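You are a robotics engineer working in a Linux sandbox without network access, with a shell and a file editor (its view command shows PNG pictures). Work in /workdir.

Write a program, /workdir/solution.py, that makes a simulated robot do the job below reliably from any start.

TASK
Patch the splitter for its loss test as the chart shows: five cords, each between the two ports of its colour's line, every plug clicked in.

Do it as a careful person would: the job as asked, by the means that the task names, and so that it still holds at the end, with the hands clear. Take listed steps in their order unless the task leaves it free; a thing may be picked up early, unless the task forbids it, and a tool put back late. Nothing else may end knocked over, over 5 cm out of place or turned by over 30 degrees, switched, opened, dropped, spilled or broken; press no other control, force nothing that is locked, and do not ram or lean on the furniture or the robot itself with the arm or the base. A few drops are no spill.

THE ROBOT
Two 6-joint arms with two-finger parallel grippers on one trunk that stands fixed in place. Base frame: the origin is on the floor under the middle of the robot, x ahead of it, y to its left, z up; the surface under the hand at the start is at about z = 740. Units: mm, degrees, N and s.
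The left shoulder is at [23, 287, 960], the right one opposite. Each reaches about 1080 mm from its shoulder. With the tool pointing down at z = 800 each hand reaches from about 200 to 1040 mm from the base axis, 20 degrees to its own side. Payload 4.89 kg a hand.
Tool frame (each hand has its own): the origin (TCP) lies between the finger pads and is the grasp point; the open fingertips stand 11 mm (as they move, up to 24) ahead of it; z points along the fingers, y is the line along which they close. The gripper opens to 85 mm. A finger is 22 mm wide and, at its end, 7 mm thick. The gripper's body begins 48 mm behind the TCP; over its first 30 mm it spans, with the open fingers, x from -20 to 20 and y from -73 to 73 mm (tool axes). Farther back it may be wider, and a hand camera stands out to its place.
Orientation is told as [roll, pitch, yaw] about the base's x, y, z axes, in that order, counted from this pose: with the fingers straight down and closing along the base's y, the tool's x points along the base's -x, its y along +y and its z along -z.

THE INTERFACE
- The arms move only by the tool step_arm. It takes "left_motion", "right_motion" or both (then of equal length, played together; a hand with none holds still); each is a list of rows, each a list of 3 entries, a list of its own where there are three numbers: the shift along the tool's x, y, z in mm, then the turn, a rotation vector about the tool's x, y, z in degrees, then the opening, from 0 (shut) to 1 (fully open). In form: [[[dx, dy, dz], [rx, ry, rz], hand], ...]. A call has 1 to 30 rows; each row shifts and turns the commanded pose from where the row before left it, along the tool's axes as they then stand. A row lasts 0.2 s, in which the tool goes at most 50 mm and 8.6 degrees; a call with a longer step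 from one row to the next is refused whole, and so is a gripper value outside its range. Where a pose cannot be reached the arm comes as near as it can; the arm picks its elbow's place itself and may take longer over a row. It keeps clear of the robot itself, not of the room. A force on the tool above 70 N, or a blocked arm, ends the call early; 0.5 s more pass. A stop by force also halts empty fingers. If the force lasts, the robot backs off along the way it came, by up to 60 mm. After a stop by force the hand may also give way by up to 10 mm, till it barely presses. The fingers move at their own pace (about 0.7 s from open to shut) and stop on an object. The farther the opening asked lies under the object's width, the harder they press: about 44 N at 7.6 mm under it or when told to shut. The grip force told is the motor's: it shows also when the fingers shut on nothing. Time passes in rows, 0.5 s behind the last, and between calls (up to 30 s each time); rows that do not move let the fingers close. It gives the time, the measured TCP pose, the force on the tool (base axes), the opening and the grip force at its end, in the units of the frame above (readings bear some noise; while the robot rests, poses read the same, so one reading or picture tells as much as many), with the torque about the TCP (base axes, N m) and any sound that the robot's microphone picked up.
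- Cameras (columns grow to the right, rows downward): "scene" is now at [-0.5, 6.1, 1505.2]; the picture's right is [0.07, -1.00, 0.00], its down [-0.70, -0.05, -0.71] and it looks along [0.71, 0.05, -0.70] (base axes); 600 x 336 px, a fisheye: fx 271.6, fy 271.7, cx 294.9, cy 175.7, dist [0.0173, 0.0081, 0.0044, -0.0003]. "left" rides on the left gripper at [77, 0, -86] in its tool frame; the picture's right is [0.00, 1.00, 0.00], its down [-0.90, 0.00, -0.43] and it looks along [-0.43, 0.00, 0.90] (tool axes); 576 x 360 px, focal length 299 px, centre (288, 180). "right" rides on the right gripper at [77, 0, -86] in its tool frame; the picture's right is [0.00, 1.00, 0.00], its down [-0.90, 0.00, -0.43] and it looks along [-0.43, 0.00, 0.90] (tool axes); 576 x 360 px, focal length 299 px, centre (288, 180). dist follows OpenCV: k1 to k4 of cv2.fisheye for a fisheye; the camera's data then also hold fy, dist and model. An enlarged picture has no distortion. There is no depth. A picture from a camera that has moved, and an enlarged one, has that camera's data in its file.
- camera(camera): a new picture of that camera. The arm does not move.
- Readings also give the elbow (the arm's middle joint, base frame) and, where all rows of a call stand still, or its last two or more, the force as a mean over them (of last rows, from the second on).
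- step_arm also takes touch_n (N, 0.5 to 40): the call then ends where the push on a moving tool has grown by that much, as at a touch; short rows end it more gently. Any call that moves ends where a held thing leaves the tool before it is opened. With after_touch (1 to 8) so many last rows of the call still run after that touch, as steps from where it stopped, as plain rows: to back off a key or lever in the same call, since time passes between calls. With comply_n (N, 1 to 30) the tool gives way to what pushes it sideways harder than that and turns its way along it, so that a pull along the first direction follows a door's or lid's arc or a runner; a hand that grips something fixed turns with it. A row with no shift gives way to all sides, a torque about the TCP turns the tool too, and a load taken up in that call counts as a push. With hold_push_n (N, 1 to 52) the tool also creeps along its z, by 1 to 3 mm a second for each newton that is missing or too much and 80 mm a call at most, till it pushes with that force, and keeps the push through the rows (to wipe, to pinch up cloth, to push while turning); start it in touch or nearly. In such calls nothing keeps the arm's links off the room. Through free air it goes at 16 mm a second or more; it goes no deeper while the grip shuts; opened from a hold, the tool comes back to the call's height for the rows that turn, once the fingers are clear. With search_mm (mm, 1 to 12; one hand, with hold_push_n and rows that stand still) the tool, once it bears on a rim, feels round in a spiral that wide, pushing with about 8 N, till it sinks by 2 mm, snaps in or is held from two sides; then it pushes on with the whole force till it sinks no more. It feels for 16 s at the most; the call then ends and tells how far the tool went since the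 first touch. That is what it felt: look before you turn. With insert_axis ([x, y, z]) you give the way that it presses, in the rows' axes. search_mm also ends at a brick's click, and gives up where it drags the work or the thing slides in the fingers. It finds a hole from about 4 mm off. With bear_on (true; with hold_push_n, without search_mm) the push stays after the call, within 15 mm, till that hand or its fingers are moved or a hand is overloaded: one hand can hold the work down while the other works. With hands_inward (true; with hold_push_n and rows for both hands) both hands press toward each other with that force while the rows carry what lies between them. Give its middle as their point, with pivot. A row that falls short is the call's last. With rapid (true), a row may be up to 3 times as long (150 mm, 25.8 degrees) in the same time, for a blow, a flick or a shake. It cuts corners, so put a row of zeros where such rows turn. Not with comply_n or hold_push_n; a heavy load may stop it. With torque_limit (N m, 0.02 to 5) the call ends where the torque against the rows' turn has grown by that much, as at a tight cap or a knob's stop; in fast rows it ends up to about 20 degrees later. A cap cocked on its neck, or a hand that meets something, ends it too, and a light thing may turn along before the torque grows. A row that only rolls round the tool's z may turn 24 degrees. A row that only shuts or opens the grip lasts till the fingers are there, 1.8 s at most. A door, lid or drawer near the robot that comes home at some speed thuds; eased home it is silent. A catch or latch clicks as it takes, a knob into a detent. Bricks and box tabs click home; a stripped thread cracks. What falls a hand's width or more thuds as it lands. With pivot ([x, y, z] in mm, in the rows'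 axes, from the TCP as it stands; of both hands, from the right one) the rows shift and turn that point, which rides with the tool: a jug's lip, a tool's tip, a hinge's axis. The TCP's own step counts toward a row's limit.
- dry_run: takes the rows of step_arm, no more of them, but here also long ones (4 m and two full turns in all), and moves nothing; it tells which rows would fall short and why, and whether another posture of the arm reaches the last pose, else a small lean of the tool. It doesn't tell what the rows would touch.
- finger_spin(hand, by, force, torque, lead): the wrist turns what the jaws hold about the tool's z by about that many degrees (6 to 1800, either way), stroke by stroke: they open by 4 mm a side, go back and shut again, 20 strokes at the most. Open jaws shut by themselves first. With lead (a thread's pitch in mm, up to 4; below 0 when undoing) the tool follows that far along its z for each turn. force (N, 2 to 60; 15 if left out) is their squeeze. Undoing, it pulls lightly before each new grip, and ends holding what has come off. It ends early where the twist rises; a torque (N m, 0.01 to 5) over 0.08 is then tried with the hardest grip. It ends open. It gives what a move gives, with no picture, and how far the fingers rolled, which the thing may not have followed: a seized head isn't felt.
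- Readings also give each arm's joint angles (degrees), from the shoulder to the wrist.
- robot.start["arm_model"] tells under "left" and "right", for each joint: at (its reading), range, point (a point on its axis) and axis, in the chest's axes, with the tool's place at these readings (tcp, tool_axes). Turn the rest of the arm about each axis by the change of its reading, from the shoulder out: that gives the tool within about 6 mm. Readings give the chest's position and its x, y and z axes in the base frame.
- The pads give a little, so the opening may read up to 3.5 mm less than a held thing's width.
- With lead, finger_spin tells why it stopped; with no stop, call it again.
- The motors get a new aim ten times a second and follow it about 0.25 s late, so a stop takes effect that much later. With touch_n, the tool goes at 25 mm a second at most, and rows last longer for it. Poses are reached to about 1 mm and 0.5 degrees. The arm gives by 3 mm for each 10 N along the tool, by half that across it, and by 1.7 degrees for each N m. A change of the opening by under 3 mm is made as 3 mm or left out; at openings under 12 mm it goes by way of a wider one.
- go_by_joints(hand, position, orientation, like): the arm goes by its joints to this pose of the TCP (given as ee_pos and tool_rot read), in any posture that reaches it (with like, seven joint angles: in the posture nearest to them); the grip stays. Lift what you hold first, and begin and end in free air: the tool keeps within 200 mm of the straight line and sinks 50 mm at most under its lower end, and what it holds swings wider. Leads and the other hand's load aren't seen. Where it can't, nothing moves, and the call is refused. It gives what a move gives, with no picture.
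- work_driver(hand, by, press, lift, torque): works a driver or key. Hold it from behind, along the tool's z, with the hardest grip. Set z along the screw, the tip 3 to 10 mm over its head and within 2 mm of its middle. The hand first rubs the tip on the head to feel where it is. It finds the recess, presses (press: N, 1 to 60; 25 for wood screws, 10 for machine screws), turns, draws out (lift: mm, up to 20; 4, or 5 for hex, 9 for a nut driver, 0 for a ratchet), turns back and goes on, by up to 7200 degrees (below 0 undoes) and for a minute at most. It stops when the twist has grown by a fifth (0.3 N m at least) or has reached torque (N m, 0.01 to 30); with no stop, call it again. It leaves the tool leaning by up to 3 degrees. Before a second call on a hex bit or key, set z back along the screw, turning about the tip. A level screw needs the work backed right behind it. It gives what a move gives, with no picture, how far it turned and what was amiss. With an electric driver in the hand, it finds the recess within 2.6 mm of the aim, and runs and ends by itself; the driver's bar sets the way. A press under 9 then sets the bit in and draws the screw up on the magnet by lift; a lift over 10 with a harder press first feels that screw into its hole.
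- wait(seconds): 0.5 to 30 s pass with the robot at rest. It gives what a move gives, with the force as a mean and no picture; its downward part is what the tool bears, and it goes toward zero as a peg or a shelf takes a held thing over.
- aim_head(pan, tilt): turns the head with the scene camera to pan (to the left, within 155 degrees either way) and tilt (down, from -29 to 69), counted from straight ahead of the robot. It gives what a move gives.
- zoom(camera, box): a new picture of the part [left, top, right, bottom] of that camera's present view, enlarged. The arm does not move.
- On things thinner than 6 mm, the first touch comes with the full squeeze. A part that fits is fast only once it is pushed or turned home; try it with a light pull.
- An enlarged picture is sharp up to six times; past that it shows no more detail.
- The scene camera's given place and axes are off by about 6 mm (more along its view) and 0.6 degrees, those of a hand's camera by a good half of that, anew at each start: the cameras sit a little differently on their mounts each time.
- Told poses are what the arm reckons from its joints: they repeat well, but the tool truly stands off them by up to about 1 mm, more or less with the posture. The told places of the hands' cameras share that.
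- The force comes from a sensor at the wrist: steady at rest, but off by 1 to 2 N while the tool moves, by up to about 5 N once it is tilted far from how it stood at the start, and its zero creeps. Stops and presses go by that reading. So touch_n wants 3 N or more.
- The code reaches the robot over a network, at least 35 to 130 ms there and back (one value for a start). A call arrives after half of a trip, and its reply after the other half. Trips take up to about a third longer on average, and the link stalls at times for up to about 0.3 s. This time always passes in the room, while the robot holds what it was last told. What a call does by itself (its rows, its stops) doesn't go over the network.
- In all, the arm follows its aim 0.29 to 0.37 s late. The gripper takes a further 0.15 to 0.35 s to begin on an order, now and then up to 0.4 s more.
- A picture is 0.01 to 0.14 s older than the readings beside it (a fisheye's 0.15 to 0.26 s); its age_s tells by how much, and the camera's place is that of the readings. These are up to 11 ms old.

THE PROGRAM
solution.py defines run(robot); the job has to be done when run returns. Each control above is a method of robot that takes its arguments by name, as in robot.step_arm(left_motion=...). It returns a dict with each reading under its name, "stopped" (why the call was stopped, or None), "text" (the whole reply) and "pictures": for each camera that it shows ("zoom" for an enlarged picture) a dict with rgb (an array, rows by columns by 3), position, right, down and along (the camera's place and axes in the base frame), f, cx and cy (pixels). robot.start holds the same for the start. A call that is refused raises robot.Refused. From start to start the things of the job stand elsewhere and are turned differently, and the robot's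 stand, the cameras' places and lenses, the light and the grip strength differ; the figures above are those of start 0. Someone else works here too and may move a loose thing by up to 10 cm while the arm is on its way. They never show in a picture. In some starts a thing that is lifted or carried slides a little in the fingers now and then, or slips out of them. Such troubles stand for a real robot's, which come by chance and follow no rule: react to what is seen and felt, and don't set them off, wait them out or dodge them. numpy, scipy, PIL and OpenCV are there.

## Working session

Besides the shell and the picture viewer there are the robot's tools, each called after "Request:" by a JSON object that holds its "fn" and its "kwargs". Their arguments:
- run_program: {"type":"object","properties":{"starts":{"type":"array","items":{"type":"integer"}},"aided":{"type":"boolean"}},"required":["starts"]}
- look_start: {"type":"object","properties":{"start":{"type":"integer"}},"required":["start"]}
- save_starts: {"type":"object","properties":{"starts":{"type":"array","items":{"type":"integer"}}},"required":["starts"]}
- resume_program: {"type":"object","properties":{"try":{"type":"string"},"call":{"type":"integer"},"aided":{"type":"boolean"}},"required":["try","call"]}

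Start 0 reads:
clock: 0.0
left_ee_pos: [540.2, 148.3, 1022.7]
left_tool_rot: [-0.1, 0.0, 0.1]
left_force: [-0.1, 0.0, 0.1]
left_ft_torque: [0.0, -0.01, 0.01]
left_opening: 85.1
left_grip_force: 0.1
left_joint angles: [15.4, 8.2, 0.0, 99.0, 107.2, 90.0, 15.5]
left_elbow: [117.2, 396.9, 1381.0]
right_ee_pos: [597.8, -327.3, 1052.7]
right_tool_rot: [0.0, 0.0, -0.1]
right_force: [-0.1, 0.0, 0.1]
right_ft_torque: [0.0, -0.01, 0.0]
right_opening: 85.1
right_grip_force: 0.1
right_joint angles: [-4.4, 6.4, 0.0, 96.6, 102.9, 90.0, -4.4]
right_elbow: [106.9, -417.2, 1382.0]
chest position: [-0.1, -0.0, 959.9]
chest axes: [[1.0, -0.0004, 0.0], [0.0004, 1.0, 0.0], [0.0, 0.0, 1.0]]
head pan, tilt: [4.1, 44.8]
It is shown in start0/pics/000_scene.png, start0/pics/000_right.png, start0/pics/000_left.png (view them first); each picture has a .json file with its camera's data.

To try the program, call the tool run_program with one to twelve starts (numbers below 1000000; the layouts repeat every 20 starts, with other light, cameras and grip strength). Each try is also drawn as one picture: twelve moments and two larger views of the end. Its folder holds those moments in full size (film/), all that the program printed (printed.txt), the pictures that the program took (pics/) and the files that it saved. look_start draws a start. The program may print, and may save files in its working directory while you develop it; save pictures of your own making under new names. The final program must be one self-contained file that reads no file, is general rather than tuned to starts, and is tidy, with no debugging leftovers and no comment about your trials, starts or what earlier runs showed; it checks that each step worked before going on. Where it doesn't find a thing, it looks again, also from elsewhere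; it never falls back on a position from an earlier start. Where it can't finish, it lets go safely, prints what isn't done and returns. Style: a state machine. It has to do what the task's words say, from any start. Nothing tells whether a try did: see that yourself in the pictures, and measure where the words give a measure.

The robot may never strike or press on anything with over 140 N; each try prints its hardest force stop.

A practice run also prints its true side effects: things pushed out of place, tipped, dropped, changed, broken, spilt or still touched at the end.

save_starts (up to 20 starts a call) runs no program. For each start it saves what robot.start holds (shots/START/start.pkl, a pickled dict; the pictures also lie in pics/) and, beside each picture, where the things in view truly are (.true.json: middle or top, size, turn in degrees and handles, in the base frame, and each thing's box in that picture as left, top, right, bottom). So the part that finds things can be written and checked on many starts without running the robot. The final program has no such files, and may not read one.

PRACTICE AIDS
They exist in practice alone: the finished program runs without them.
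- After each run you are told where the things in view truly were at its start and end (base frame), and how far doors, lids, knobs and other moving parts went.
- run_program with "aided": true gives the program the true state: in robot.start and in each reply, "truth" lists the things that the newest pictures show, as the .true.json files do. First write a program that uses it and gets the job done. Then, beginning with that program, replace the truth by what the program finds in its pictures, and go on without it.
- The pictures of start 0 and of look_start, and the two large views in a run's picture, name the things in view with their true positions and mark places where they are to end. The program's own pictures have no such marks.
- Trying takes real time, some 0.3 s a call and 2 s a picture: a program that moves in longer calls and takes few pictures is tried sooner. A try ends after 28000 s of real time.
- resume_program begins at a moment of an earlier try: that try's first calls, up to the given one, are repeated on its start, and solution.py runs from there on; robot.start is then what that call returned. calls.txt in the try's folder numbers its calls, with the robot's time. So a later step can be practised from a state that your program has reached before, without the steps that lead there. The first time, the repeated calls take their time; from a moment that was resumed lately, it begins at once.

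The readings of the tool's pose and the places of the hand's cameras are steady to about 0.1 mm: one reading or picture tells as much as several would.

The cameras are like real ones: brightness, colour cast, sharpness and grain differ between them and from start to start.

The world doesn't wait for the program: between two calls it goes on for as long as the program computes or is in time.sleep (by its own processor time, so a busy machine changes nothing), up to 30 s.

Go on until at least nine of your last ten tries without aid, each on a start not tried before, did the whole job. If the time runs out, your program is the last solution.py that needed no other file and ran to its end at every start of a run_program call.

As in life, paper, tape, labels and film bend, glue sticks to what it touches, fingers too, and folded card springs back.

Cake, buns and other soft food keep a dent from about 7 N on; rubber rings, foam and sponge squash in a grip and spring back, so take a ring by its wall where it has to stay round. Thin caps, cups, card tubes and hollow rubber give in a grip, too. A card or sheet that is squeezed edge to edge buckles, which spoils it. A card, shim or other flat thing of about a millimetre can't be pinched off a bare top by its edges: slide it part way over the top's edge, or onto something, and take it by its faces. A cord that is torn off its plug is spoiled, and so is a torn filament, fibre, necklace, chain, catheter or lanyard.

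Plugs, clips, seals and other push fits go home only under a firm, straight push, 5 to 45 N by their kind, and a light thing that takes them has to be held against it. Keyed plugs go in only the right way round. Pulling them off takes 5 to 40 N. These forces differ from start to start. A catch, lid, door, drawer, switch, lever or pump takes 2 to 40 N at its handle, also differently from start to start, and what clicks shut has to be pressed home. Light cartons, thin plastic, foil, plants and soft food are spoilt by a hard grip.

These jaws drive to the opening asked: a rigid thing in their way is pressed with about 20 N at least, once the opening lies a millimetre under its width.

```bash
cd /workdir; ls -laR . | head -50; cat start0/pics/*.json; nproc; free -g
```

```text
.:
total 16
drwxr-xr-x  4 agent agent 4096 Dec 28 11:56 .
drwxr-xr-x 22 root  root  4096 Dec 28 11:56 ..
drwxr-xr-x  2 agent agent 4096 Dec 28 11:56 pics
drwxr-xr-x  3 agent agent 4096 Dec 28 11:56 start0

./pics:
total 8
drwxr-xr-x 2 agent agent 4096 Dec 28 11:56 .
drwxr-xr-x 4 agent agent 4096 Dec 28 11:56 ..

./start0:
total 12
drwxr-xr-x 3 agent agent 4096 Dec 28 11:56 .
drwxr-xr-x 4 agent agent 4096 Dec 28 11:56 ..
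drwxr-xr-x 2 agent agent 4096 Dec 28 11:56 pics

./start0/pics:
total 972
drwxr-xr-x 2 agent agent   4096 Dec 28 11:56 .
drwxr-xr-x 3 agent agent   4096 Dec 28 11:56 ..
-rw-r--r-- 1 agent agent    194 Jan  1  1970 000_left.json
-rw-r--r-- 1 agent agent 300644 Jan  1  1970 000_left.png
-rw-r--r-- 1 agent agent    196 Jan  1  1970 000_right.json
-rw-r--r-- 1 agent agent 315080 Jan  1  1970 000_right.png
-rw-r--r-- 1 agent agent    268 Jan  1  1970 000_scene.json
-rw-r--r-- 1 agent agent 355713 Jan  1  1970 000_scene.png
{"position": [462.4, 147.3, 1109.2], "right": [-0.0012, 1.0, -0.0022], "down": [0.9029, 0.002, 0.4298], "along": [0.4298, -0.0015, -0.9029], "f": 299.3, "cx": 288.0, "cy": 180.0, "age_s": 0.033}{"position": [522.0, -327.1, 1137.6], "right": [0.0008, 1.0, -0.0002], "down": [0.9031, -0.0006, 0.4295], "along": [0.4295, -0.0006, -0.9031], "f": 299.3, "cx": 288.0, "cy": 180.0, "age_s": 0.034}{"position": [-0.5, 6.1, 1505.2], "right": [0.0707, -0.9975, 0.0], "down": [-0.703, -0.0498, -0.7094], "along": [0.7076, 0.0502, -0.7048], "f": 271.6, "cx": 294.9, "cy": 175.7, "fy": 271.7, "dist": [0.0173, 0.0081, 0.0044, -0.0003], "model": "fisheye", "age_s": 0.256}2
               total        used        free      shared  buff/cache   available
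Mem:               3           0           3           0           0           3
Swap:              0           0           0
```

View /workdir/start0/pics/000_scene.png

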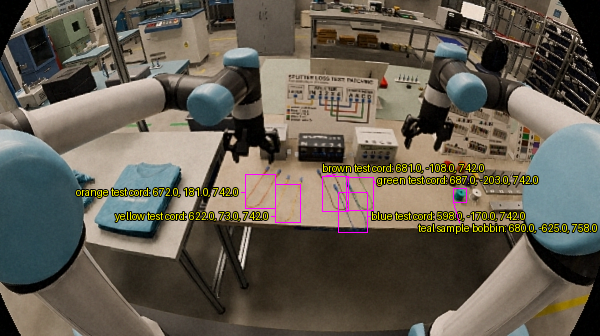

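View /workdir/start0/pics/000_right.png

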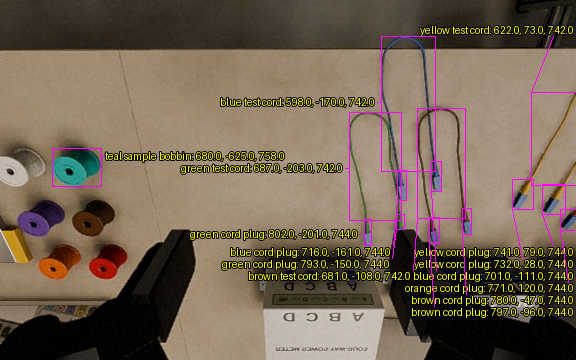

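View /workdir/start0/pics/000_left.png

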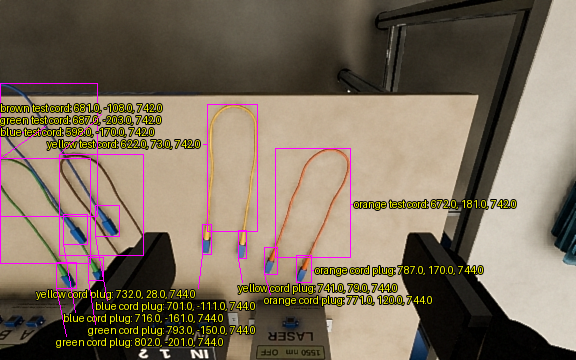

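Request:
{"fn": "save_starts", "kwargs": {"starts": [0,1,2,3,4,5,6,7,8,9,10,11,12,13,14,15,16,17,18,19]}}

```text
shots/0: start.pkl, pics/000_scene.true.json, pics/000_right.true.json, pics/000_left.true.json
shots/1: start.pkl, pics/000_scene.true.json, pics/000_right.true.json, pics/000_left.true.json
shots/2: start.pkl, pics/000_scene.true.json, pics/000_right.true.json, pics/000_left.true.json
shots/3: start.pkl, pics/000_scene.true.json, pics/000_right.true.json, pics/000_left.true.json
shots/4: start.pkl, pics/000_scene.true.json, pics/000_right.true.json, pics/000_left.true.json
shots/5: start.pkl, pics/000_scene.true.json, pics/000_right.true.json, pics/000_left.true.json
shots/6: start.pkl, pics/000_scene.true.json, pics/000_right.true.json, pics/000_left.true.json
shots/7: start.pkl, pics/000_scene.true.json, pics/000_right.true.json, pics/000_left.true.json
shots/8: start.pkl, pics/000_scene.true.json, pics/000_right.true.json, pics/000_left.true.json
shots/9: start.pkl, pics/000_scene.true.json, pics/000_right.true.json, pics/000_left.true.json
shots/10: start.pkl, pics/000_scene.true.json, pics/000_right.true.json, pics/000_left.true.json
shots/11: start.pkl, pics/000_scene.true.json, pics/000_right.true.json, pics/000_left.true.json
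shots/12: start.pkl, pics/000_scene.true.json, pics/000_right.true.json, pics/000_left.true.json
shots/13: start.pkl, pics/000_scene.true.json, pics/000_right.true.json, pics/000_left.true.json
shots/14: start.pkl, pics/000_scene.true.json, pics/000_right.true.json, pics/000_left.true.json
shots/15: start.pkl, pics/000_scene.true.json, pics/000_right.true.json, pics/000_left.true.json
shots/16: start.pkl, pics/000_scene.true.json, pics/000_right.true.json, pics/000_left.true.json
shots/17: start.pkl, pics/000_scene.true.json, pics/000_right.true.json, pics/000_left.true.json
shots/18: start.pkl, pics/000_scene.true.json, pics/000_right.true.json, pics/000_left.true.json
shots/19: start.pkl, pics/000_scene.true.json, pics/000_right.true.json, pics/000_left.true.json
```

Request:
{"fn": "look_start", "kwargs": {"start": 1}}

```text
clock: 0.0
left_ee_pos: [542.0, 419.8, 1071.2]
left_tool_rot: [0.0, 0.1, 0.0]
left_force: [0.0, 0.1, 0.1]
left_ft_torque: [-0.02, -0.01, 0.0]
left_opening: 85.2
left_grip_force: 0.0
left_joint angles: [-16.1, -3.0, 0.0, 103.4, 100.3, 90.0, -16.1]
left_elbow: [41.1, 406.9, 1384.0]
right_ee_pos: [589.5, -162.7, 1017.3]
right_tool_rot: [0.1, 0.0, 0.0]
right_force: [0.3, -0.2, -0.1]
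right_ft_torque: [0.03, 0.05, 0.0]
right_opening: 85.2
right_grip_force: 0.1
right_joint angles: [12.8, 13.3, 0.0, 93.6, 107.0, 89.9, 12.8]
right_elbow: [153.8, -392.0, 1374.0]
chest position: [0.1, -0.0, 960.2]
chest axes: [[1.0, -0.0004, 0.0], [0.0004, 1.0, 0.0], [0.0, 0.0, 1.0]]
head pan, tilt: [5.1, 59.9]
pictures: runs/002_start1/pics/000_scene.png, runs/002_start1/pics/000_right.png, runs/002_start1/pics/000_left.png
```

```bash
cd /workdir; ls -R shots/0 runs; python3 -c "
import pickle, json
s=pickle.load(open('shots/0/start.pkl','rb'))
for k,v in s.items():
    if k=='pictures':
        for n,p in v.items(): print(n,{a:(b if a!='rgb' else b.shape) for a,b in p.items()})
    else: print(k,v)
"; cat shots/0/pics/000_scene.true.json; echo; cat shots/0/pics/000_left.true.json; python3 -c "import cv2,scipy,numpy,sys;print(cv2.__version__,scipy.__version__,numpy.__version__,sys.version)"; pip list 2>/dev/null
```

```text
runs:
002_start1

runs/002_start1:
pics

runs/002_start1/pics:
000_left.json
000_left.png
000_right.json
000_right.png
000_scene.json
000_scene.png

shots/0:
pics
start.pkl

shots/0/pics:
000_left.json
000_left.png
000_left.true.json
000_right.json
000_right.png
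000_right.true.json
000_scene.json
000_scene.png
000_scene.true.json
stopped None
text clock: 0.0
left_ee_pos: [540.2, 148.3, 1022.7]
left_tool_rot: [-0.1, 0.0, 0.1]
left_force: [-0.1, 0.0, 0.1]
left_ft_torque: [0.0, -0.01, 0.01]
left_opening: 85.1
left_grip_force: 0.1
left_joint angles: [15.4, 8.2, 0.0, 99.0, 107.2, 90.0, 15.5]
left_elbow: [117.2, 396.9, 1381.0]
right_ee_pos: [597.8, -327.3, 1052.7]
right_tool_rot: [0.0, 0.0, -0.1]
right_force: [-0.1, 0.0, 0.1]
right_ft_torque: [0.0, -0.01, 0.0]
right_opening: 85.1
right_grip_force: 0.1
right_joint angles: [-4.4, 6.4, 0.0, 96.6, 102.9, 90.0, -4.4]
right_elbow: [106.9, -417.2, 1382.0]
chest position: [-0.1, -0.0, 959.9]
chest axes: [[1.0, -0.0004, 0.0], [0.0004, 1.0, 0.0], [0.0, 0.0, 1.0]]
head pan, tilt: [4.1, 44.8]
clock 0.0
left_ee_pos [540.2, 148.3, 1022.7]
left_tool_rot [-0.1, 0.0, 0.1]
left_force [-0.1, 0.0, 0.1]
left_ft_torque [0.0, -0.01, 0.01]
left_opening 85.1
left_grip_force 0.1
left_joint angles [15.4, 8.2, 0.0, 99.0, 107.2, 90.0, 15.5]
left_elbow [117.2, 396.9, 1381.0]
right_ee_pos [597.8, -327.3, 1052.7]
right_tool_rot [0.0, 0.0, -0.1]
right_force [-0.1, 0.0, 0.1]
right_ft_torque [0.0, -0.01, 0.0]
right_opening 85.1
right_grip_force 0.1
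right_joint angles [-4.4, 6.4, 0.0, 96.6, 102.9, 90.0, -4.4]
right_elbow [106.9, -417.2, 1382.0]
chest position [-0.1, -0.0, 959.9]
chest axes [[1.0, -0.0004, 0.0], [0.0004, 1.0, 0.0], [0.0, 0.0, 1.0]]
head pan, tilt [4.1, 44.8]
scene {'position': array([-5.0000e-01,  6.1000e+00,  1.5052e+03]), 'right': array([ 0.0707, -0.9975,  0.    ]), 'down': array([-0.703 , -0.0498, -0.7094]), 'along': array([ 0.7076,  0.0502, -0.7048]), 'f': 271.6, 'cx': 294.9, 'cy': 175.7, 'fy': 271.7, 'dist': array([ 0.0173,  0.0081,  0.0044, -0.0003]), 'model': 'fisheye', 'age_s': 0.256, 'rgb': (336, 600, 3)}
right {'position': array([ 522. , -327.1, 1137.6]), 'right': array([ 8.e-04,  1.e+00, -2.e-04]), 'down': array([ 9.031e-01, -6.000e-04,  4.295e-01]), 'along': array([ 4.295e-01, -6.000e-04, -9.031e-01]), 'f': 299.3, 'cx': 288.0, 'cy': 180.0, 'age_s': 0.034, 'rgb': (360, 576, 3)}
left {'position': array([ 462.4,  147.3, 1109.2]), 'right': array([-0.0012,  1.    , -0.0022]), 'down': array([0.9029, 0.002 , 0.4298]), 'along': array([ 0.4298, -0.0015, -0.9029]), 'f': 299.3, 'cx': 288.0, 'cy': 180.0, 'age_s': 0.033, 'rgb': (360, 576, 3)}
arm_model {'left': {'at': [15.4, 8.2, 0.01, 99.0, 107.23, 89.95, 15.49], 'range': [[-170.0, 170.0], [-95.0, 112.0], [0.0, 0.0], [2.0, 164.0], [-66.0, 273.0], [-170.0, 170.0], [-175.0, 175.0]], 'point': [[60.0, 420.0, 0.0], [23.3, 287.0, 0.0], [23.3, 287.0, 0.0], [116.6, 397.2, 420.7], [477.6, 297.7, 304.8], [443.9, 175.3, 304.8], [540.3, 148.6, 204.8]], 'axis': [[0.0, 0.0, -1.0], [0.2656, 0.9641, 0.0], [0.0, 0.0, 0.0], [0.2656, 0.9641, 0.0], [-0.2656, -0.9641, 0.0], [0.9641, -0.2656, 0.0006], [-0.0004, 0.001, 1.0]], 'slides': [False, False, False, False, False, False, False], 'tcp': [540.3, 148.5, 62.8], 'tool_axes': [[-1.0, -0.0015, -0.0004], [-0.0015, 1.0, -0.001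], [0.0004, -0.001, -1.0]]}, 'right': {'at': [-4.41, 6.37, 0.0, 96.55, 102.92, 89.97, -4.37], 'range': [[-170.0, 170.0], [-95.0, 112.0], [0.0, 0.0], [2.0, 164.0], [-66.0, 273.0], [-170.0, 170.0], [-175.0, 175.0]], 'point': [[60.0, -420.0, 0.0], [70.6, -282.4, 0.0], [70.6, -282.4, 0.0], [107.5, -416.6, 422.4], [488.5, -446.0, 334.7], [498.2, -319.4, 334.7], [597.9, -327.0, 234.7]], 'axis': [[0.0, 0.0, 1.0], [0.0768, 0.997, 0.0], [0.0, 0.0, 0.0], [0.0768, 0.997, 0.0], [-0.0768, -0.997, 0.0], [-0.997, 0.0768, 0.0001], [0.0, 0.0005, -1.0]], 'slides': [False, False, False, False, False, False, False], 'tcp': [597.9, -326.9, 92.7], 'tool_axes': [[-1.0, 0.0006, 0.0], [0.0006, 1.0, 0.0005], [0.0, 0.0005, -1.0]]}}
{"time_s": 0.0, "things": [{"name": "yellow test cord", "centre": [622.0, 73.0, 742.0], "corners": [[710.0, 31.0, 744.0], [719.0, 83.0, 744.0], [553.0, 104.0, 741.0], [546.0, 67.0, 741.0]], "top_z": 744.0, "box": [275, 184, 300, 222]}, {"name": "yellow cord plug", "centre": [741.0, 79.0, 744.0], "size": [9.0, 8.0, 49.0], "yaw": -100.0, "tilt": 90, "foot_top_z": [740.0, 748.0]}, {"name": "yellow cord plug", "centre": [732.0, 28.0, 744.0], "size": [9.0, 8.0, 49.0], "yaw": -100.0, "tilt": 90, "foot_top_z": [740.0, 748.0]}, {"name": "blue test cord", "centre": [598.0, -170.0, 742.0], "corners": [[533.0, -208.0, 742.0], [695.0, -167.0, 744.0], [680.0, -118.0, 744.0], [519.0, -175.0, 741.0]], "top_z": 744.0, "box": [338, 192, 367, 232]}, {"name": "blue cord plug", "centre": [701.0, -111.0, 744.0], "size": [9.0, 8.0, 49.0], "yaw": -73.0, "tilt": 90, "foot_top_z": [740.0, 748.0]}, {"name": "blue cord plug", "centre": [716.0, -161.0, 744.0], "size": [9.0, 8.0, 49.0], "yaw": -73.0, "tilt": 90, "foot_top_z": [740.0, 748.0]}, {"name": "orange test cord", "centre": [672.0, 181.0, 742.0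], "corners": [[750.0, 128.0, 744.0], [766.0, 177.0, 744.0], [611.0, 223.0, 741.0], [600.0, 187.0, 741.0]], "top_z": 744.0, "box": [245, 174, 275, 208]}, {"name": "orange cord plug", "centre": [787.0, 170.0, 744.0], "size": [9.0, 8.0, 49.0], "yaw": -108.0, "tilt": 90, "foot_top_z": [740.0, 748.0]}, {"name": "orange cord plug", "centre": [771.0, 120.0, 744.0], "size": [9.0, 8.0, 49.0], "yaw": -108.0, "tilt": 90, "foot_top_z": [740.0, 748.0]}, {"name": "green test cord", "centre": [687.0, -203.0, 742.0], "corners": [[620.0, -240.0, 741.0], [779.0, -205.0, 744.0], [771.0, -154.0, 744.0], [614.0, -203.0, 741.0]], "top_z": 744.0, "box": [346, 177, 373, 210]}, {"name": "green cord plug", "centre": [793.0, -150.0, 744.0], "size": [9.0, 8.0, 49.0], "yaw": -81.0, "tilt": 90, "foot_top_z": [740.0, 748.0]}, {"name": "green cord plug", "centre": [802.0, -201.0, 744.0], "size": [9.0, 8.0, 49.0], "yaw": -81.0, "tilt": 90, "foot_top_z": [740.0, 748.0]}, {"name": "brown test cord", "centre": [681.0, -108.0, 742.0], "corners": [[615.0, -146.0, 744.0], [776.0, -104.0, 744.0], [759.0, -55.0, 744.0], [608.0, -109.0, 743.0]], "top_z": 744.0, "box": [322, 176, 348, 211]}, {"name": "brown cord plug", "centre": [780.0, -47.0, 744.0], "size": [9.0, 8.0, 49.0], "yaw": -69.0, "tilt": 90, "foot_top_z": [740.0, 748.0]}, {"name": "brown cord plug", "centre": [797.0, -96.0, 744.0], "size": [9.0, 8.0, 49.0], "yaw": -70.0, "tilt": 90, "foot_top_z": [740.0, 748.0]}, {"name": "teal sample bobbin", "centre": [680.0, -625.0, 758.0], "size": [44.0, 44.0, 36.0], "yaw": 180.0, "tilt": 0, "foot_top_z": [740.0, 776.0], "box": [453, 188, 466, 202]}]}
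{"time_s": 0.0, "things": [{"name": "yellow test cord", "centre": [622.0, 73.0, 742.0], "corners": [[710.0, 31.0, 744.0], [719.0, 83.0, 744.0], [553.0, 104.0, 741.0], [546.0, 67.0, 741.0]], "top_z": 744.0, "box": [207, 104, 257, 231]}, {"name": "yellow cord plug", "centre": [741.0, 79.0, 744.0], "size": [9.0, 8.0, 49.0], "yaw": -100.0, "tilt": 90, "foot_top_z": [740.0, 748.0], "box": [238, 230, 246, 258]}, {"name": "yellow cord plug", "centre": [732.0, 28.0, 744.0], "size": [9.0, 8.0, 49.0], "yaw": -100.0, "tilt": 90, "foot_top_z": [740.0, 748.0], "box": [202, 224, 211, 254]}, {"name": "blue test cord", "centre": [598.0, -170.0, 742.0], "corners": [[533.0, -208.0, 742.0], [695.0, -167.0, 744.0], [680.0, -118.0, 744.0], [519.0, -175.0, 741.0]], "top_z": 744.0, "box": [0, 83, 97, 216]}, {"name": "blue cord plug", "centre": [701.0, -111.0, 744.0], "size": [9.0, 8.0, 49.0], "yaw": -73.0, "tilt": 90, "foot_top_z": [740.0, 748.0], "box": [95, 205, 119, 236]}, {"name": "blue cord plug", "centre": [716.0, -161.0, 744.0], "size": [9.0, 8.0, 49.0], "yaw": -73.0, "tilt": 90, "foot_top_z": [740.0, 748.0], "box": [63, 214, 87, 244]}, {"name": "orange test cord", "centre": [672.0, 181.0, 742.0], "corners": [[750.0, 128.0, 744.0], [766.0, 177.0, 744.0], [611.0, 223.0, 741.0], [600.0, 187.0, 741.0]], "top_z": 744.0, "box": [275, 148, 350, 257]}, {"name": "orange cord plug", "centre": [787.0, 170.0, 744.0], "size": [9.0, 8.0, 49.0], "yaw": -108.0, "tilt": 90, "foot_top_z": [740.0, 748.0], "box": [296, 255, 311, 282]}, {"name": "orange cord plug", "centre": [771.0, 120.0, 744.0], "size": [9.0, 8.0, 49.0], "yaw": -108.0, "tilt": 90, "foot_top_z": [740.0, 748.0], "box": [264, 247, 277, 274]}, {"name": "green test cord", "centre": [687.0, -203.0, 742.0], "corners": [[620.0, -240.0, 741.0], [779.0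, -205.0, 744.0], [771.0, -154.0, 744.0], [614.0, -203.0, 741.0]], "top_z": 744.0, "box": [0, 158, 90, 263]}, {"name": "green cord plug", "centre": [793.0, -150.0, 744.0], "size": [9.0, 8.0, 49.0], "yaw": -81.0, "tilt": 90, "foot_top_z": [740.0, 748.0], "box": [88, 257, 103, 280]}, {"name": "green cord plug", "centre": [802.0, -201.0, 744.0], "size": [9.0, 8.0, 49.0], "yaw": -81.0, "tilt": 90, "foot_top_z": [740.0, 748.0], "box": [56, 262, 76, 288]}, {"name": "brown test cord", "centre": [681.0, -108.0, 742.0], "corners": [[615.0, -146.0, 744.0], [776.0, -104.0, 744.0], [759.0, -55.0, 744.0], [608.0, -109.0, 743.0]], "top_z": 744.0, "box": [59, 154, 143, 255]}, {"name": "brown cord plug", "centre": [780.0, -47.0, 744.0], "size": [9.0, 8.0, 49.0], "yaw": -69.0, "tilt": 90, "foot_top_z": [740.0, 748.0]}, {"name": "brown cord plug", "centre": [797.0, -96.0, 744.0], "size": [9.0, 8.0, 49.0], "yaw": -70.0, "tilt": 90, "foot_top_z": [740.0, 748.0]}, {"name": "teal sample bobbin", "centre": [680.0, -625.0, 758.0], "size": [44.0, 44.0, 36.0], "yaw": 180.0, "tilt": 0, "foot_top_z": [740.0, 776.0]}]}4.12.0 1.16.1 2.3.5 3.13.15 (main, Aug  5 2026, 12:25:43) [GCC 15.3.0]
```

```bash
cd /workdir; mkdir -p dev v; cat > dev/mont.py <<'E'
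import pickle, numpy as np, cv2
for a in range(0,20,10):
    ims=[]
    for i in range(a,a+10):
        s=pickle.load(open(f'shots/{i}/start.pkl','rb'))
        im=s['pictures']['scene']['rgb'][:,:,::-1].copy()
        cv2.putText(im,str(i),(10,30),0,1,(0,255,255),2)
        ims.append(im)
    ims+= [np.zeros_like(im)]*2
    cv2.imwrite(f'v/scenes{a}.png',np.vstack([np.hstack(ims[k*3:k*3+3]) for k in range(4)]))
for i in range(20):
    s=pickle.load(open(f'shots/{i}/start.pkl','rb'))
    print(i,s['left_ee_pos'],s['right_ee_pos'],s['head pan, tilt'],s['left_tool_rot'])
E
python3 dev/mont.py
```

```text
0 [540.2, 148.3, 1022.7] [597.8, -327.3, 1052.7] [4.1, 44.8] [-0.1, 0.0, 0.1]
1 [542.0, 419.8, 1071.2] [589.5, -162.7, 1017.3] [5.1, 59.9] [0.0, 0.1, 0.0]
2 [599.4, 346.2, 1085.3] [544.3, -133.1, 1092.7] [0.5, 55.7] [0.2, 0.0, -0.1]
3 [634.7, 261.6, 1051.1] [564.5, -206.7, 1020.1] [13.2, 56.0] [0.1, -0.1, -0.1]
4 [517.3, 216.3, 1054.7] [666.1, -307.0, 1085.1] [-18.0, 42.9] [0.0, -0.1, -0.1]
5 [650.1, 329.0, 1028.3] [504.9, -242.3, 1066.6] [23.3, 67.8] [0.0, -0.1, 0.0]
6 [556.3, 67.6, 1098.2] [645.1, -476.7, 1114.6] [-16.4, 56.5] [0.0, 0.0, -0.1]
7 [616.6, 223.9, 1037.4] [691.5, -346.3, 1024.6] [-7.9, 61.0] [0.0, 0.1, -0.1]
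8 [567.2, 241.1, 1024.7] [535.1, -166.8, 1074.7] [5.2, 50.2] [0.0, -0.1, 0.0]
9 [541.7, 146.9, 1098.2] [567.9, -431.1, 1016.3] [3.6, 56.3] [0.0, -0.1, 0.0]
10 [567.8, 238.7, 1111.7] [532.8, -174.4, 1017.9] [-6.9, 57.3] [0.0, 0.0, 0.0]
11 [649.5, 153.6, 1031.4] [605.1, -334.5, 1113.0] [-2.2, 52.6] [0.0, 0.0, -0.1]
12 [544.0, 250.9, 1089.9] [642.0, -284.0, 1051.7] [-9.4, 58.0] [0.0, 0.0, 0.0]
13 [536.6, 161.7, 1105.9] [638.3, -379.2, 1094.7] [0.3, 47.5] [0.0, 0.0, 0.0]
14 [586.3, 318.2, 1085.6] [597.3, -265.1, 1043.3] [9.4, 47.8] [0.0, -0.1, -0.1]
15 [511.5, 229.7, 1073.0] [542.7, -285.7, 1092.4] [-7.8, 49.1] [0.0, 0.0, 0.0]
16 [541.1, 146.1, 1101.7] [577.7, -332.9, 1015.2] [15.8, 53.0] [-0.1, 0.0, 0.0]
17 [621.6, 310.3, 1021.7] [529.5, -184.1, 1117.3] [-9.7, 55.5] [0.0, 0.0, 0.0]
18 [547.2, 121.1, 1058.6] [611.3, -407.9, 1060.7] [3.1, 52.5] [0.0, 0.0, 0.0]
19 [527.0, 190.6, 1108.7] [674.9, -291.3, 1039.5] [-27.8, 42.2] [0.0, 0.0, 0.0]
```

View /workdir/v/scenes0.png

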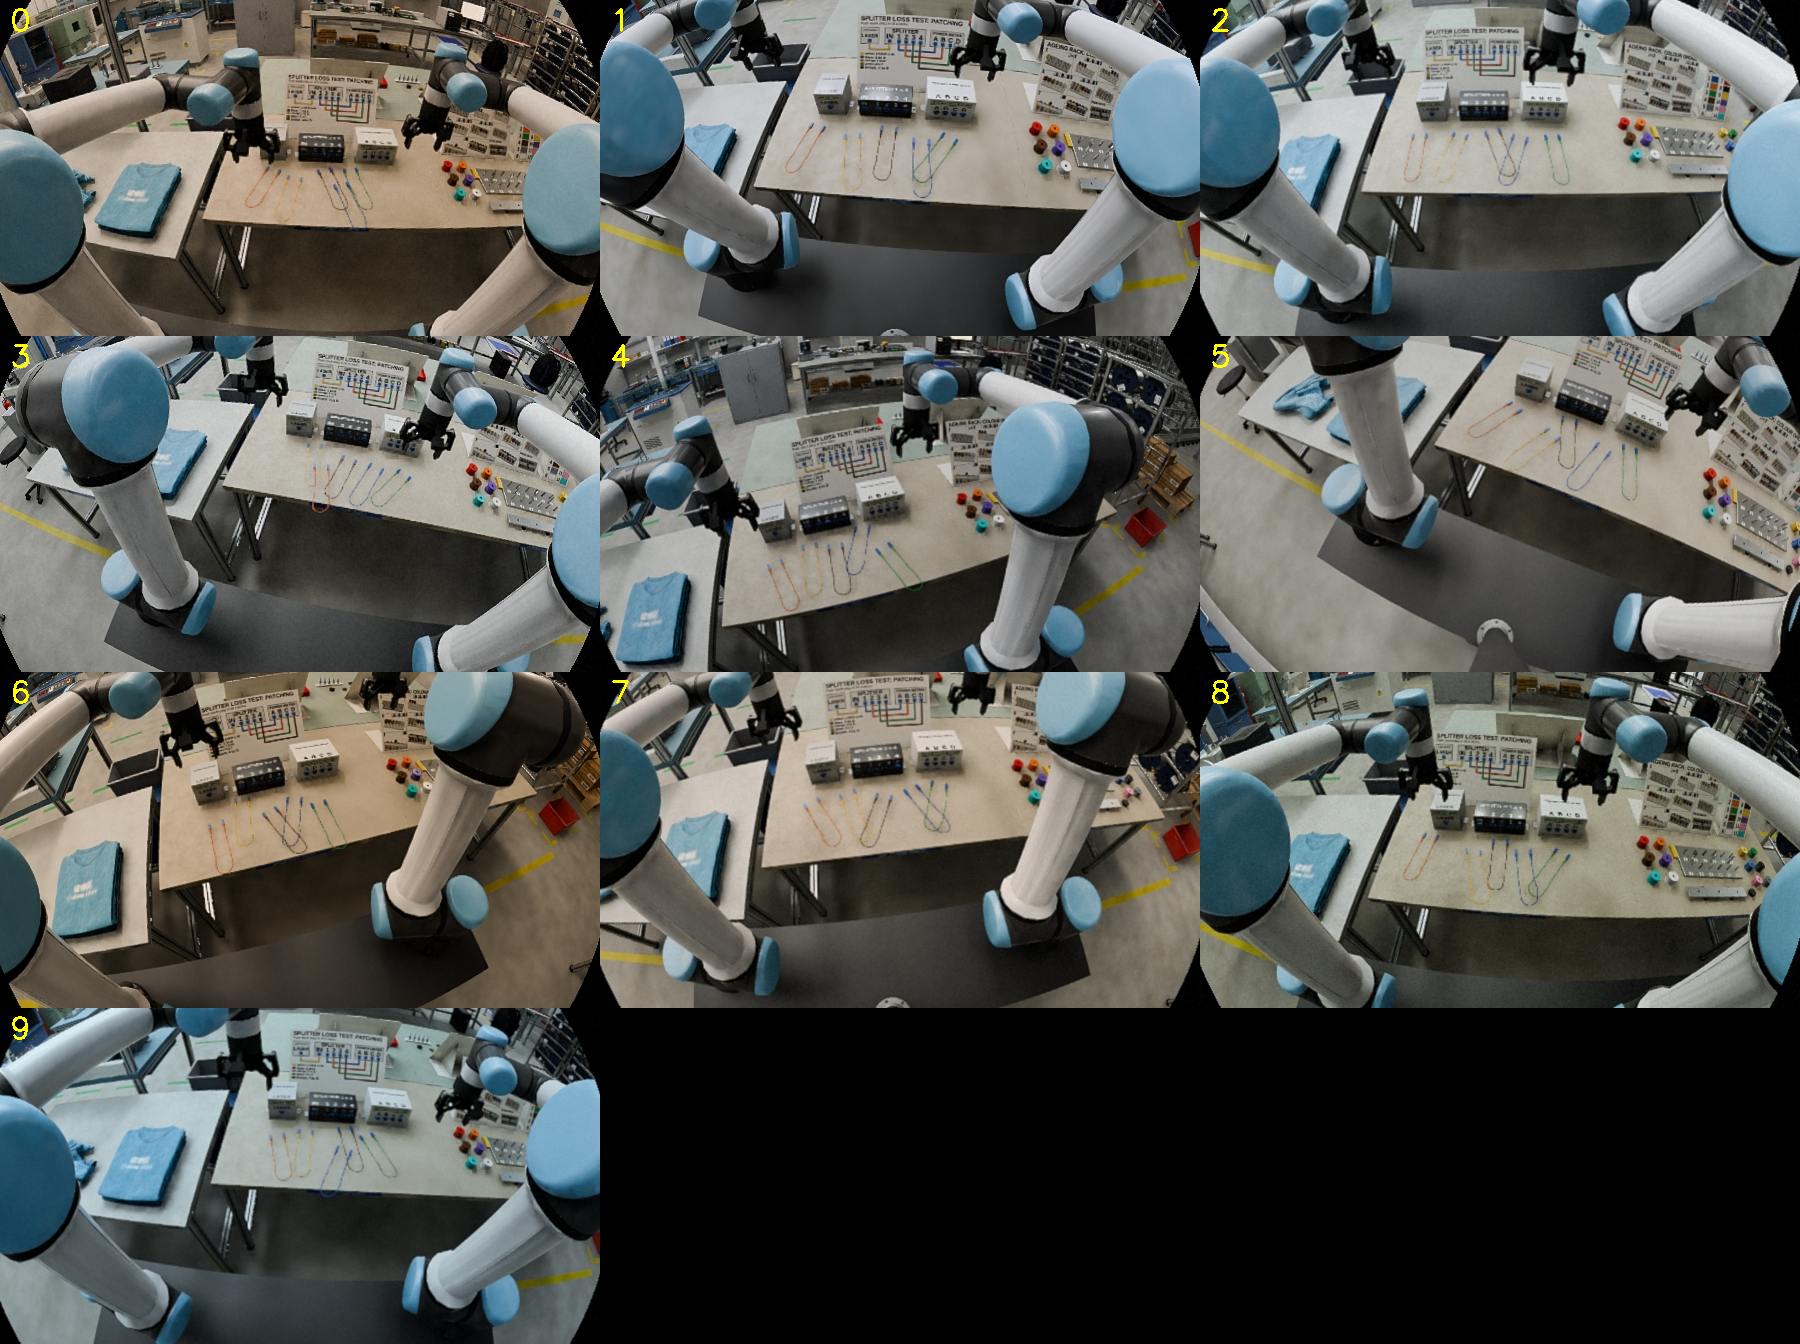

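View /workdir/v/scenes10.png

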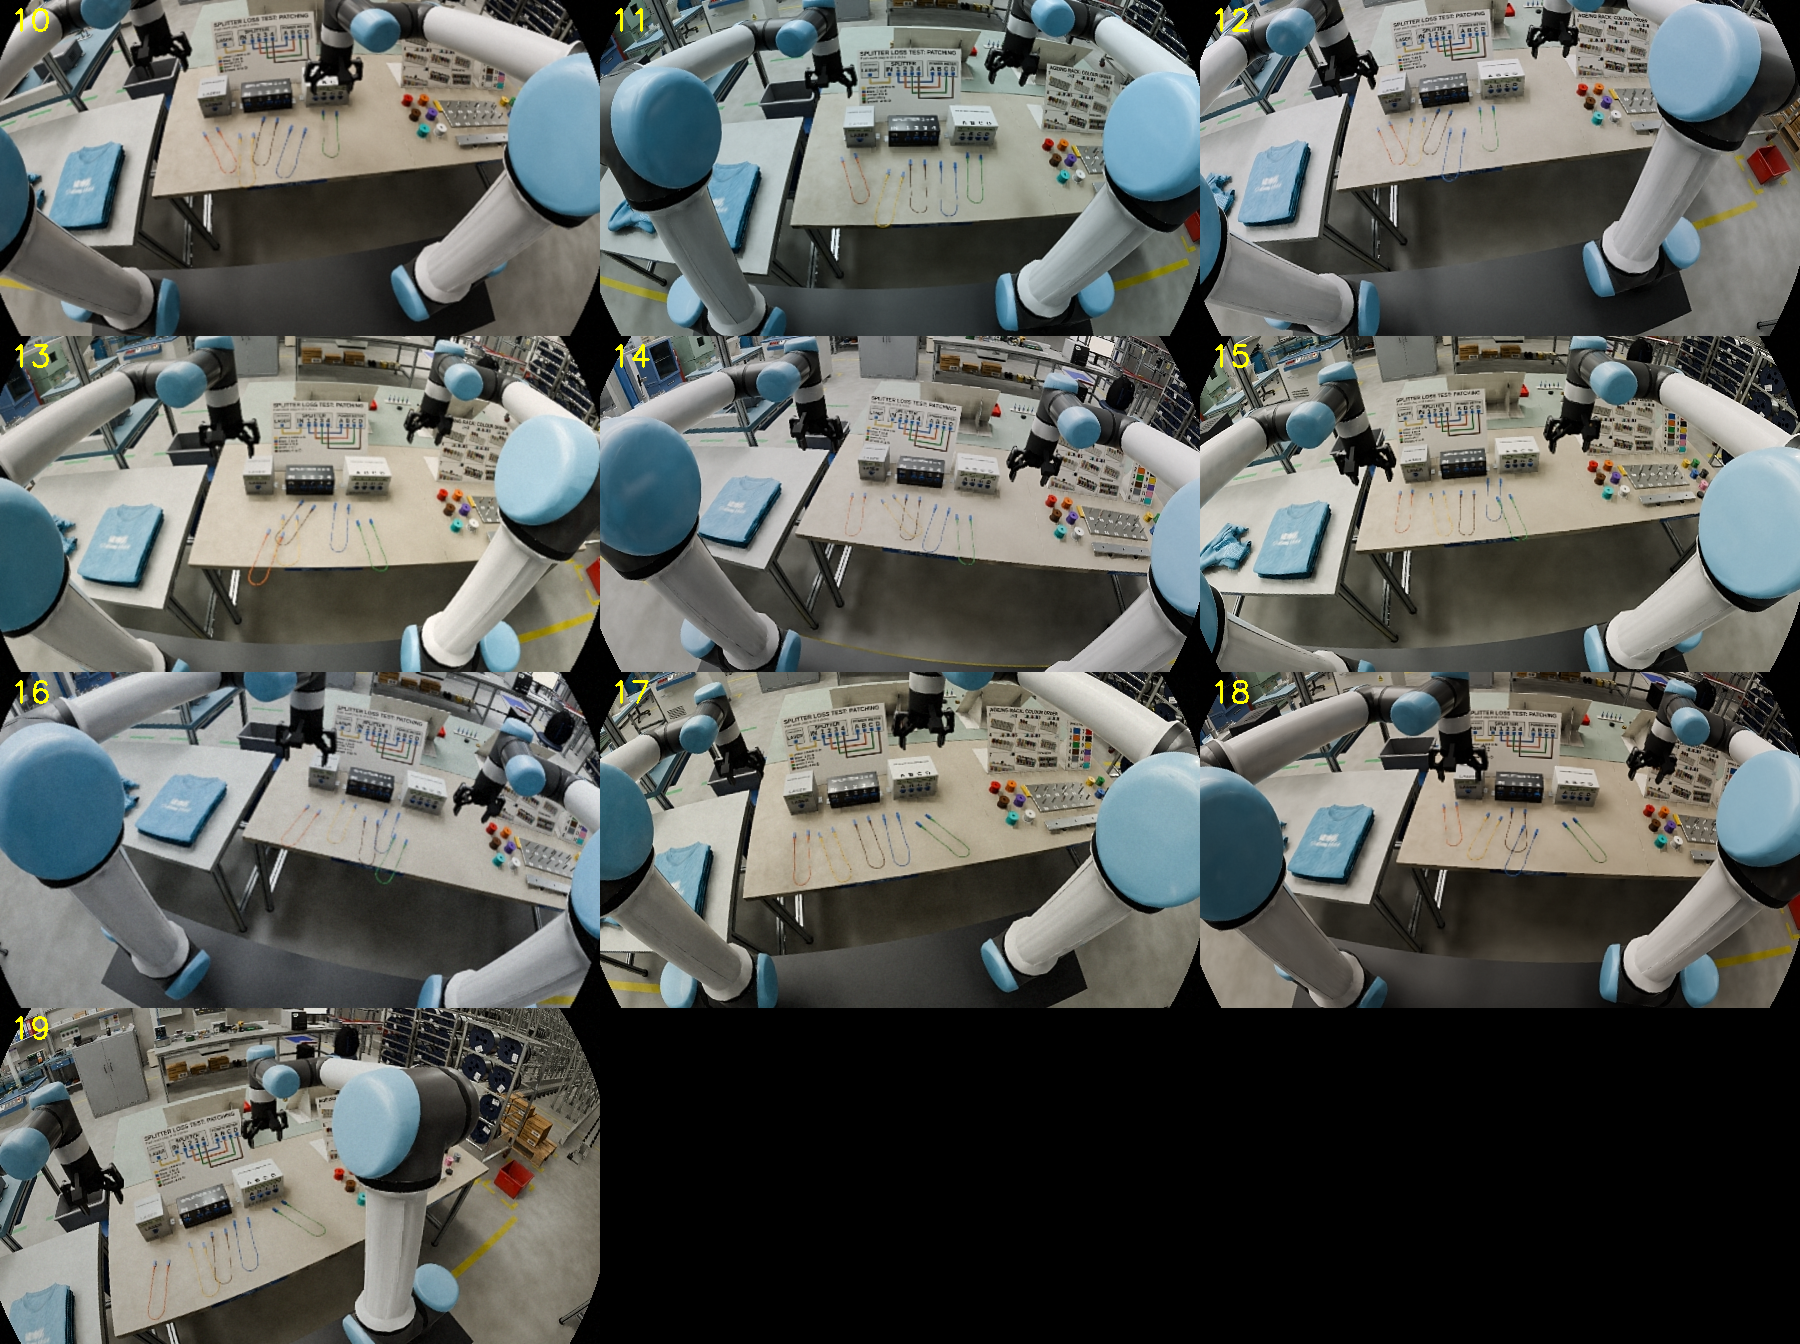

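```bash
cd /workdir; cat > dev/base.py <<'E'
import math
import numpy as np
import cv2
from scipy.spatial.transform import Rotation as Rot

R0 = np.diag([-1.0, 1.0, -1.0])

def rot_of(rpy):
    return Rot.from_euler('xyz', rpy, degrees=True).as_matrix() @ R0

class Arm:
    def __init__(s, robot, side):
        s.r, s.side = robot, side
        s.take(robot.start)
        s.p, s.R = s.mp.copy(), s.mR.copy()
        s.grip = 1.0
    def take(s, o):
        s.o = o
        s.mp = np.array(o[s.side + '_ee_pos'], float)
        s.mR = rot_of(o[s.side + '_tool_rot'])
    def rows(s, p, R, grip=None, v=40, w=7):
        if grip is not None: s.grip = grip
        rv = Rot.from_matrix(s.R.T @ R).as_rotvec(degrees=True)
        n = int(max(1, math.ceil(np.linalg.norm(p - s.p) / v), math.ceil(np.linalg.norm(rv) / w)))
        d = (np.array(p, float) - s.p) / n
        out = []
        for i in range(n):
            out.append([(s.R.T @ d).tolist(), (rv / n).tolist(), s.grip])
            s.p = s.p + d
            s.R = s.R @ Rot.from_rotvec(rv / n, degrees=True).as_matrix()
        return out
    def go(s, p, R=None, grip=None, v=40, w=7, **kw):
        rows = s.rows(np.array(p, float), s.R if R is None else R, grip, v, w)
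        for i in range(0, len(rows), 30):
            o = s.r.step_arm(**{s.side + '_motion': rows[i:i + 30]}, **kw)
            s.take(o)
            if o['stopped']:
                s.p, s.R = s.mp.copy(), s.mR.copy()
                break
        return o
E
cat dev/base.py > solution.py; cat >> solution.py <<'E'

def run(robot):
    print(robot.start.get('truth'))
    o = robot.zoom(camera='scene', box=[275, 60, 395, 135])
    print(o['text'], {k: v for k, v in o['pictures']['zoom'].items() if k != 'rgb'}, o['pictures']['zoom']['rgb'].shape)
    o = robot.zoom(camera='scene', box=[255, 110, 405, 190])
    L, Rr = Arm(robot, 'left'), Arm(robot, 'right')
    o = L.go([700, 100, 900], rot_of([0, 0, 0]))
    print(o['text'], o['pictures'].keys())
    o = robot.zoom(camera='left', box=[192, 120, 384, 240])
    print(o['text'], {k: v for k, v in o['pictures']['zoom'].items() if k != 'rgb'}, o['pictures']['zoom']['rgb'].shape)
    o = L.go([740, 55, 800], rot_of([0, 0, 0]))
    o = robot.zoom(camera='left', box=[192, 150, 384, 270])
    o = L.go([740, 55, 900], rot_of([0, 0, 0]))
    o = L.go([780, 100, 830], rot_of([0, -45, 0]))
    print(o['text'])
    o = L.go([800, -30, 830], rot_of([0, -45, 0]))
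    print(o['text'])
    o = robot.zoom(camera='left', box=[144, 90, 432, 270])
    o = L.go([800, -30, 950], rot_of([0, -60, 0]))
    print(o['text'])
E
```

```text
(no output)
```

Request:
{"fn": "run_program", "kwargs": {"starts": [0], "aided": true}}

```text
start 0: the program ran to its end; ended at 9 s after 11 calls; force stops 0; side effects: none; picture: runs/003_start0/film.png
truly, at the start (base frame, mm): yellow test cord middle [622.0, 73.0, 742.0]; yellow cord plug middle [741.0, 79.0, 744.0], turned -100.0 degrees; yellow cord plug middle [732.0, 28.0, 744.0], turned -100.0 degrees; blue test cord middle [598.0, -170.0, 742.0]; blue cord plug middle [701.0, -111.0, 744.0], turned -73.0 degrees; blue cord plug middle [716.0, -161.0, 744.0], turned -73.0 degrees; orange test cord middle [672.0, 181.0, 742.0]; orange cord plug middle [787.0, 170.0, 744.0], turned -108.0 degrees; orange cord plug middle [771.0, 120.0, 744.0], turned -108.0 degrees; green test cord middle [687.0, -203.0, 742.0]; green cord plug middle [793.0, -150.0, 744.0], turned -81.0 degrees; green cord plug middle [802.0, -201.0, 744.0], turned -81.0 degrees; brown test cord middle [681.0, -108.0, 742.0]; brown cord plug middle [780.0, -47.0, 744.0], turned -69.0 degrees; brown cord plug middle [797.0, -96.0, 744.0], turned -70.0 degrees; teal sample bobbin middle [680.0, -625.0, 758.0], turned 180.0 degrees
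truly, at the end (base frame, mm): yellow test cord middle [622.0, 73.0, 742.0]; yellow cord plug middle [741.0, 79.0, 744.0], turned -100.0 degrees; yellow cord plug middle [732.0, 28.0, 744.0], turned -100.0 degrees; blue test cord middle [598.0, -170.0, 742.0]; blue cord plug middle [701.0, -111.0, 744.0], turned -73.0 degrees; blue cord plug middle [716.0, -161.0, 744.0], turned -73.0 degrees; orange test cord middle [672.0, 181.0, 742.0]; orange cord plug middle [787.0, 170.0, 744.0], turned -108.0 degrees; orange cord plug middle [771.0, 120.0, 744.0], turned -108.0 degrees; green test cord middle [687.0, -203.0, 742.0]; green cord plug middle [793.0, -150.0, 744.0], turned -81.0 degrees; green cord plug middle [802.0, -201.0, 744.0], turned -81.0 degrees; brown test cord middle [681.0, -108.0, 742.0]; brown cord plug middle [780.0, -47.0, 744.0], turned -69.0 degrees; brown cord plug middle [797.0, -96.0, 744.0], turned -70.0 degrees; patching chart middle [1100.0, -91.0, 873.0], turned -92.0 degrees
 986.1]), 'right': array([-0.0011,  1.    , -0.0011]), 'down': array([0.9036, 0.0014, 0.4284]), 'along': array([ 4.284e-01, -6.000e-04, -9.036e-01]), 'f': 898.0, 'cx': 288.0, 'cy': 180.0, 'age_s': 0.049} (360, 576, 3)
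clock: 6.5
left_ee_pos: [779.9, 99.8, 830.2]
left_tool_rot: [-0.1, -45.2, 0.0]
left_force: [1.9, -1.6, 1.6]
left_ft_torque: [0.23, 0.36, 0.18]
left_opening: 85.1
left_grip_force: 0.1
left_joint angles: [18.1, 47.7, 0.0, 95.7, 187.1, 102.6, 13.0]
left_elbow: [356.2, 316.2, 1246.1]
right_ee_pos: [597.8, -327.1, 1052.8]
right_tool_rot: [0.0, 0.0, -0.1]
right_force: [-0.3, 0.4, -0.5]
right_ft_torque: [-0.06, -0.03, 0.0]
right_opening: 85.1
right_grip_force: 0.0
right_joint angles: [-4.4, 6.4, 0.0, 96.6, 102.9, 90.0, -4.3]
right_elbow: [107.1, -417.2, 1381.6]
left joints allow a turn about the tool's z of: [180.0, -160.0]
chest position: [-0.2, -0.1, 959.9]
chest axes: [[1.0, 0.0, 0.0001], [0.0, 1.0, 0.0001], [-0.0001, -0.0001, 1.0]]
head pan, tilt: [4.1, 44.8]
clock: 8.0
left_ee_pos: [799.3, -30.3, 829.2]
left_tool_rot: [0.1, -45.0, 0.0]
left_force: [1.6, -0.8, 1.3]
left_ft_torque: [0.14, 0.33, 0.07]
left_opening: 85.1
left_grip_force: 0.0
left_joint angles: [27.8, 55.5, 0.0, 77.3, 174.3, 109.4, 20.4]
left_elbow: [367.1, 250.0, 1200.9]
right_ee_pos: [597.8, -327.1, 1052.7]
right_tool_rot: [0.0, 0.0, -0.1]
right_force: [0.1, -0.3, -0.2]
right_ft_torque: [0.04, 0.01, 0.0]
right_opening: 85.1
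right_grip_force: 0.0
right_joint angles: [-4.4, 6.4, 0.0, 96.6, 102.9, 90.0, -4.3]
right_elbow: [107.1, -417.2, 1381.6]
left joints allow a turn about the tool's z of: [190.0, -150.0]
chest position: [-0.1, -0.0, 959.9]
chest axes: [[1.0, -0.0001, 0.0], [0.0001, 1.0, 0.0], [0.0, 0.0, 1.0]]
head pan, tilt: [4.1, 44.8]
clock: 9.3
left_ee_pos: [799.8, -30.1, 950.1]
left_tool_rot: [0.3, -59.7, -0.5]
left_force: [1.8, -2.0, 1.6]
left_ft_torque: [0.25, 0.35, 0.24]
left_opening: 85.1
left_grip_force: 0.0
left_joint angles: [29.2, 49.4, 0.0, 79.7, 185.3, 114.8, 15.5]
left_elbow: [337.9, 257.1, 1235.8]
right_ee_pos: [598.0, -327.0, 1052.6]
right_tool_rot: [0.0, 0.0, -0.1]
right_force: [0.7, -0.3, -0.6]
right_ft_torque: [0.05, 0.1, 0.0]
right_opening: 85.1
right_grip_force: 0.0
right_joint angles: [-4.4, 6.4, 0.0, 96.6, 102.9, 90.0, -4.3]
right_elbow: [108.0, -417.0, 1382.0]
left joints allow a turn about the tool's z of: [190.0, -160.0]
chest position: [0.0, -0.0, 959.9]
chest axes: [[1.0, 0.0, -0.0001], [0.0, 1.0, 0.0], [0.0001, 0.0, 1.0]]
head pan, tilt: [4.1, 44.8]
```

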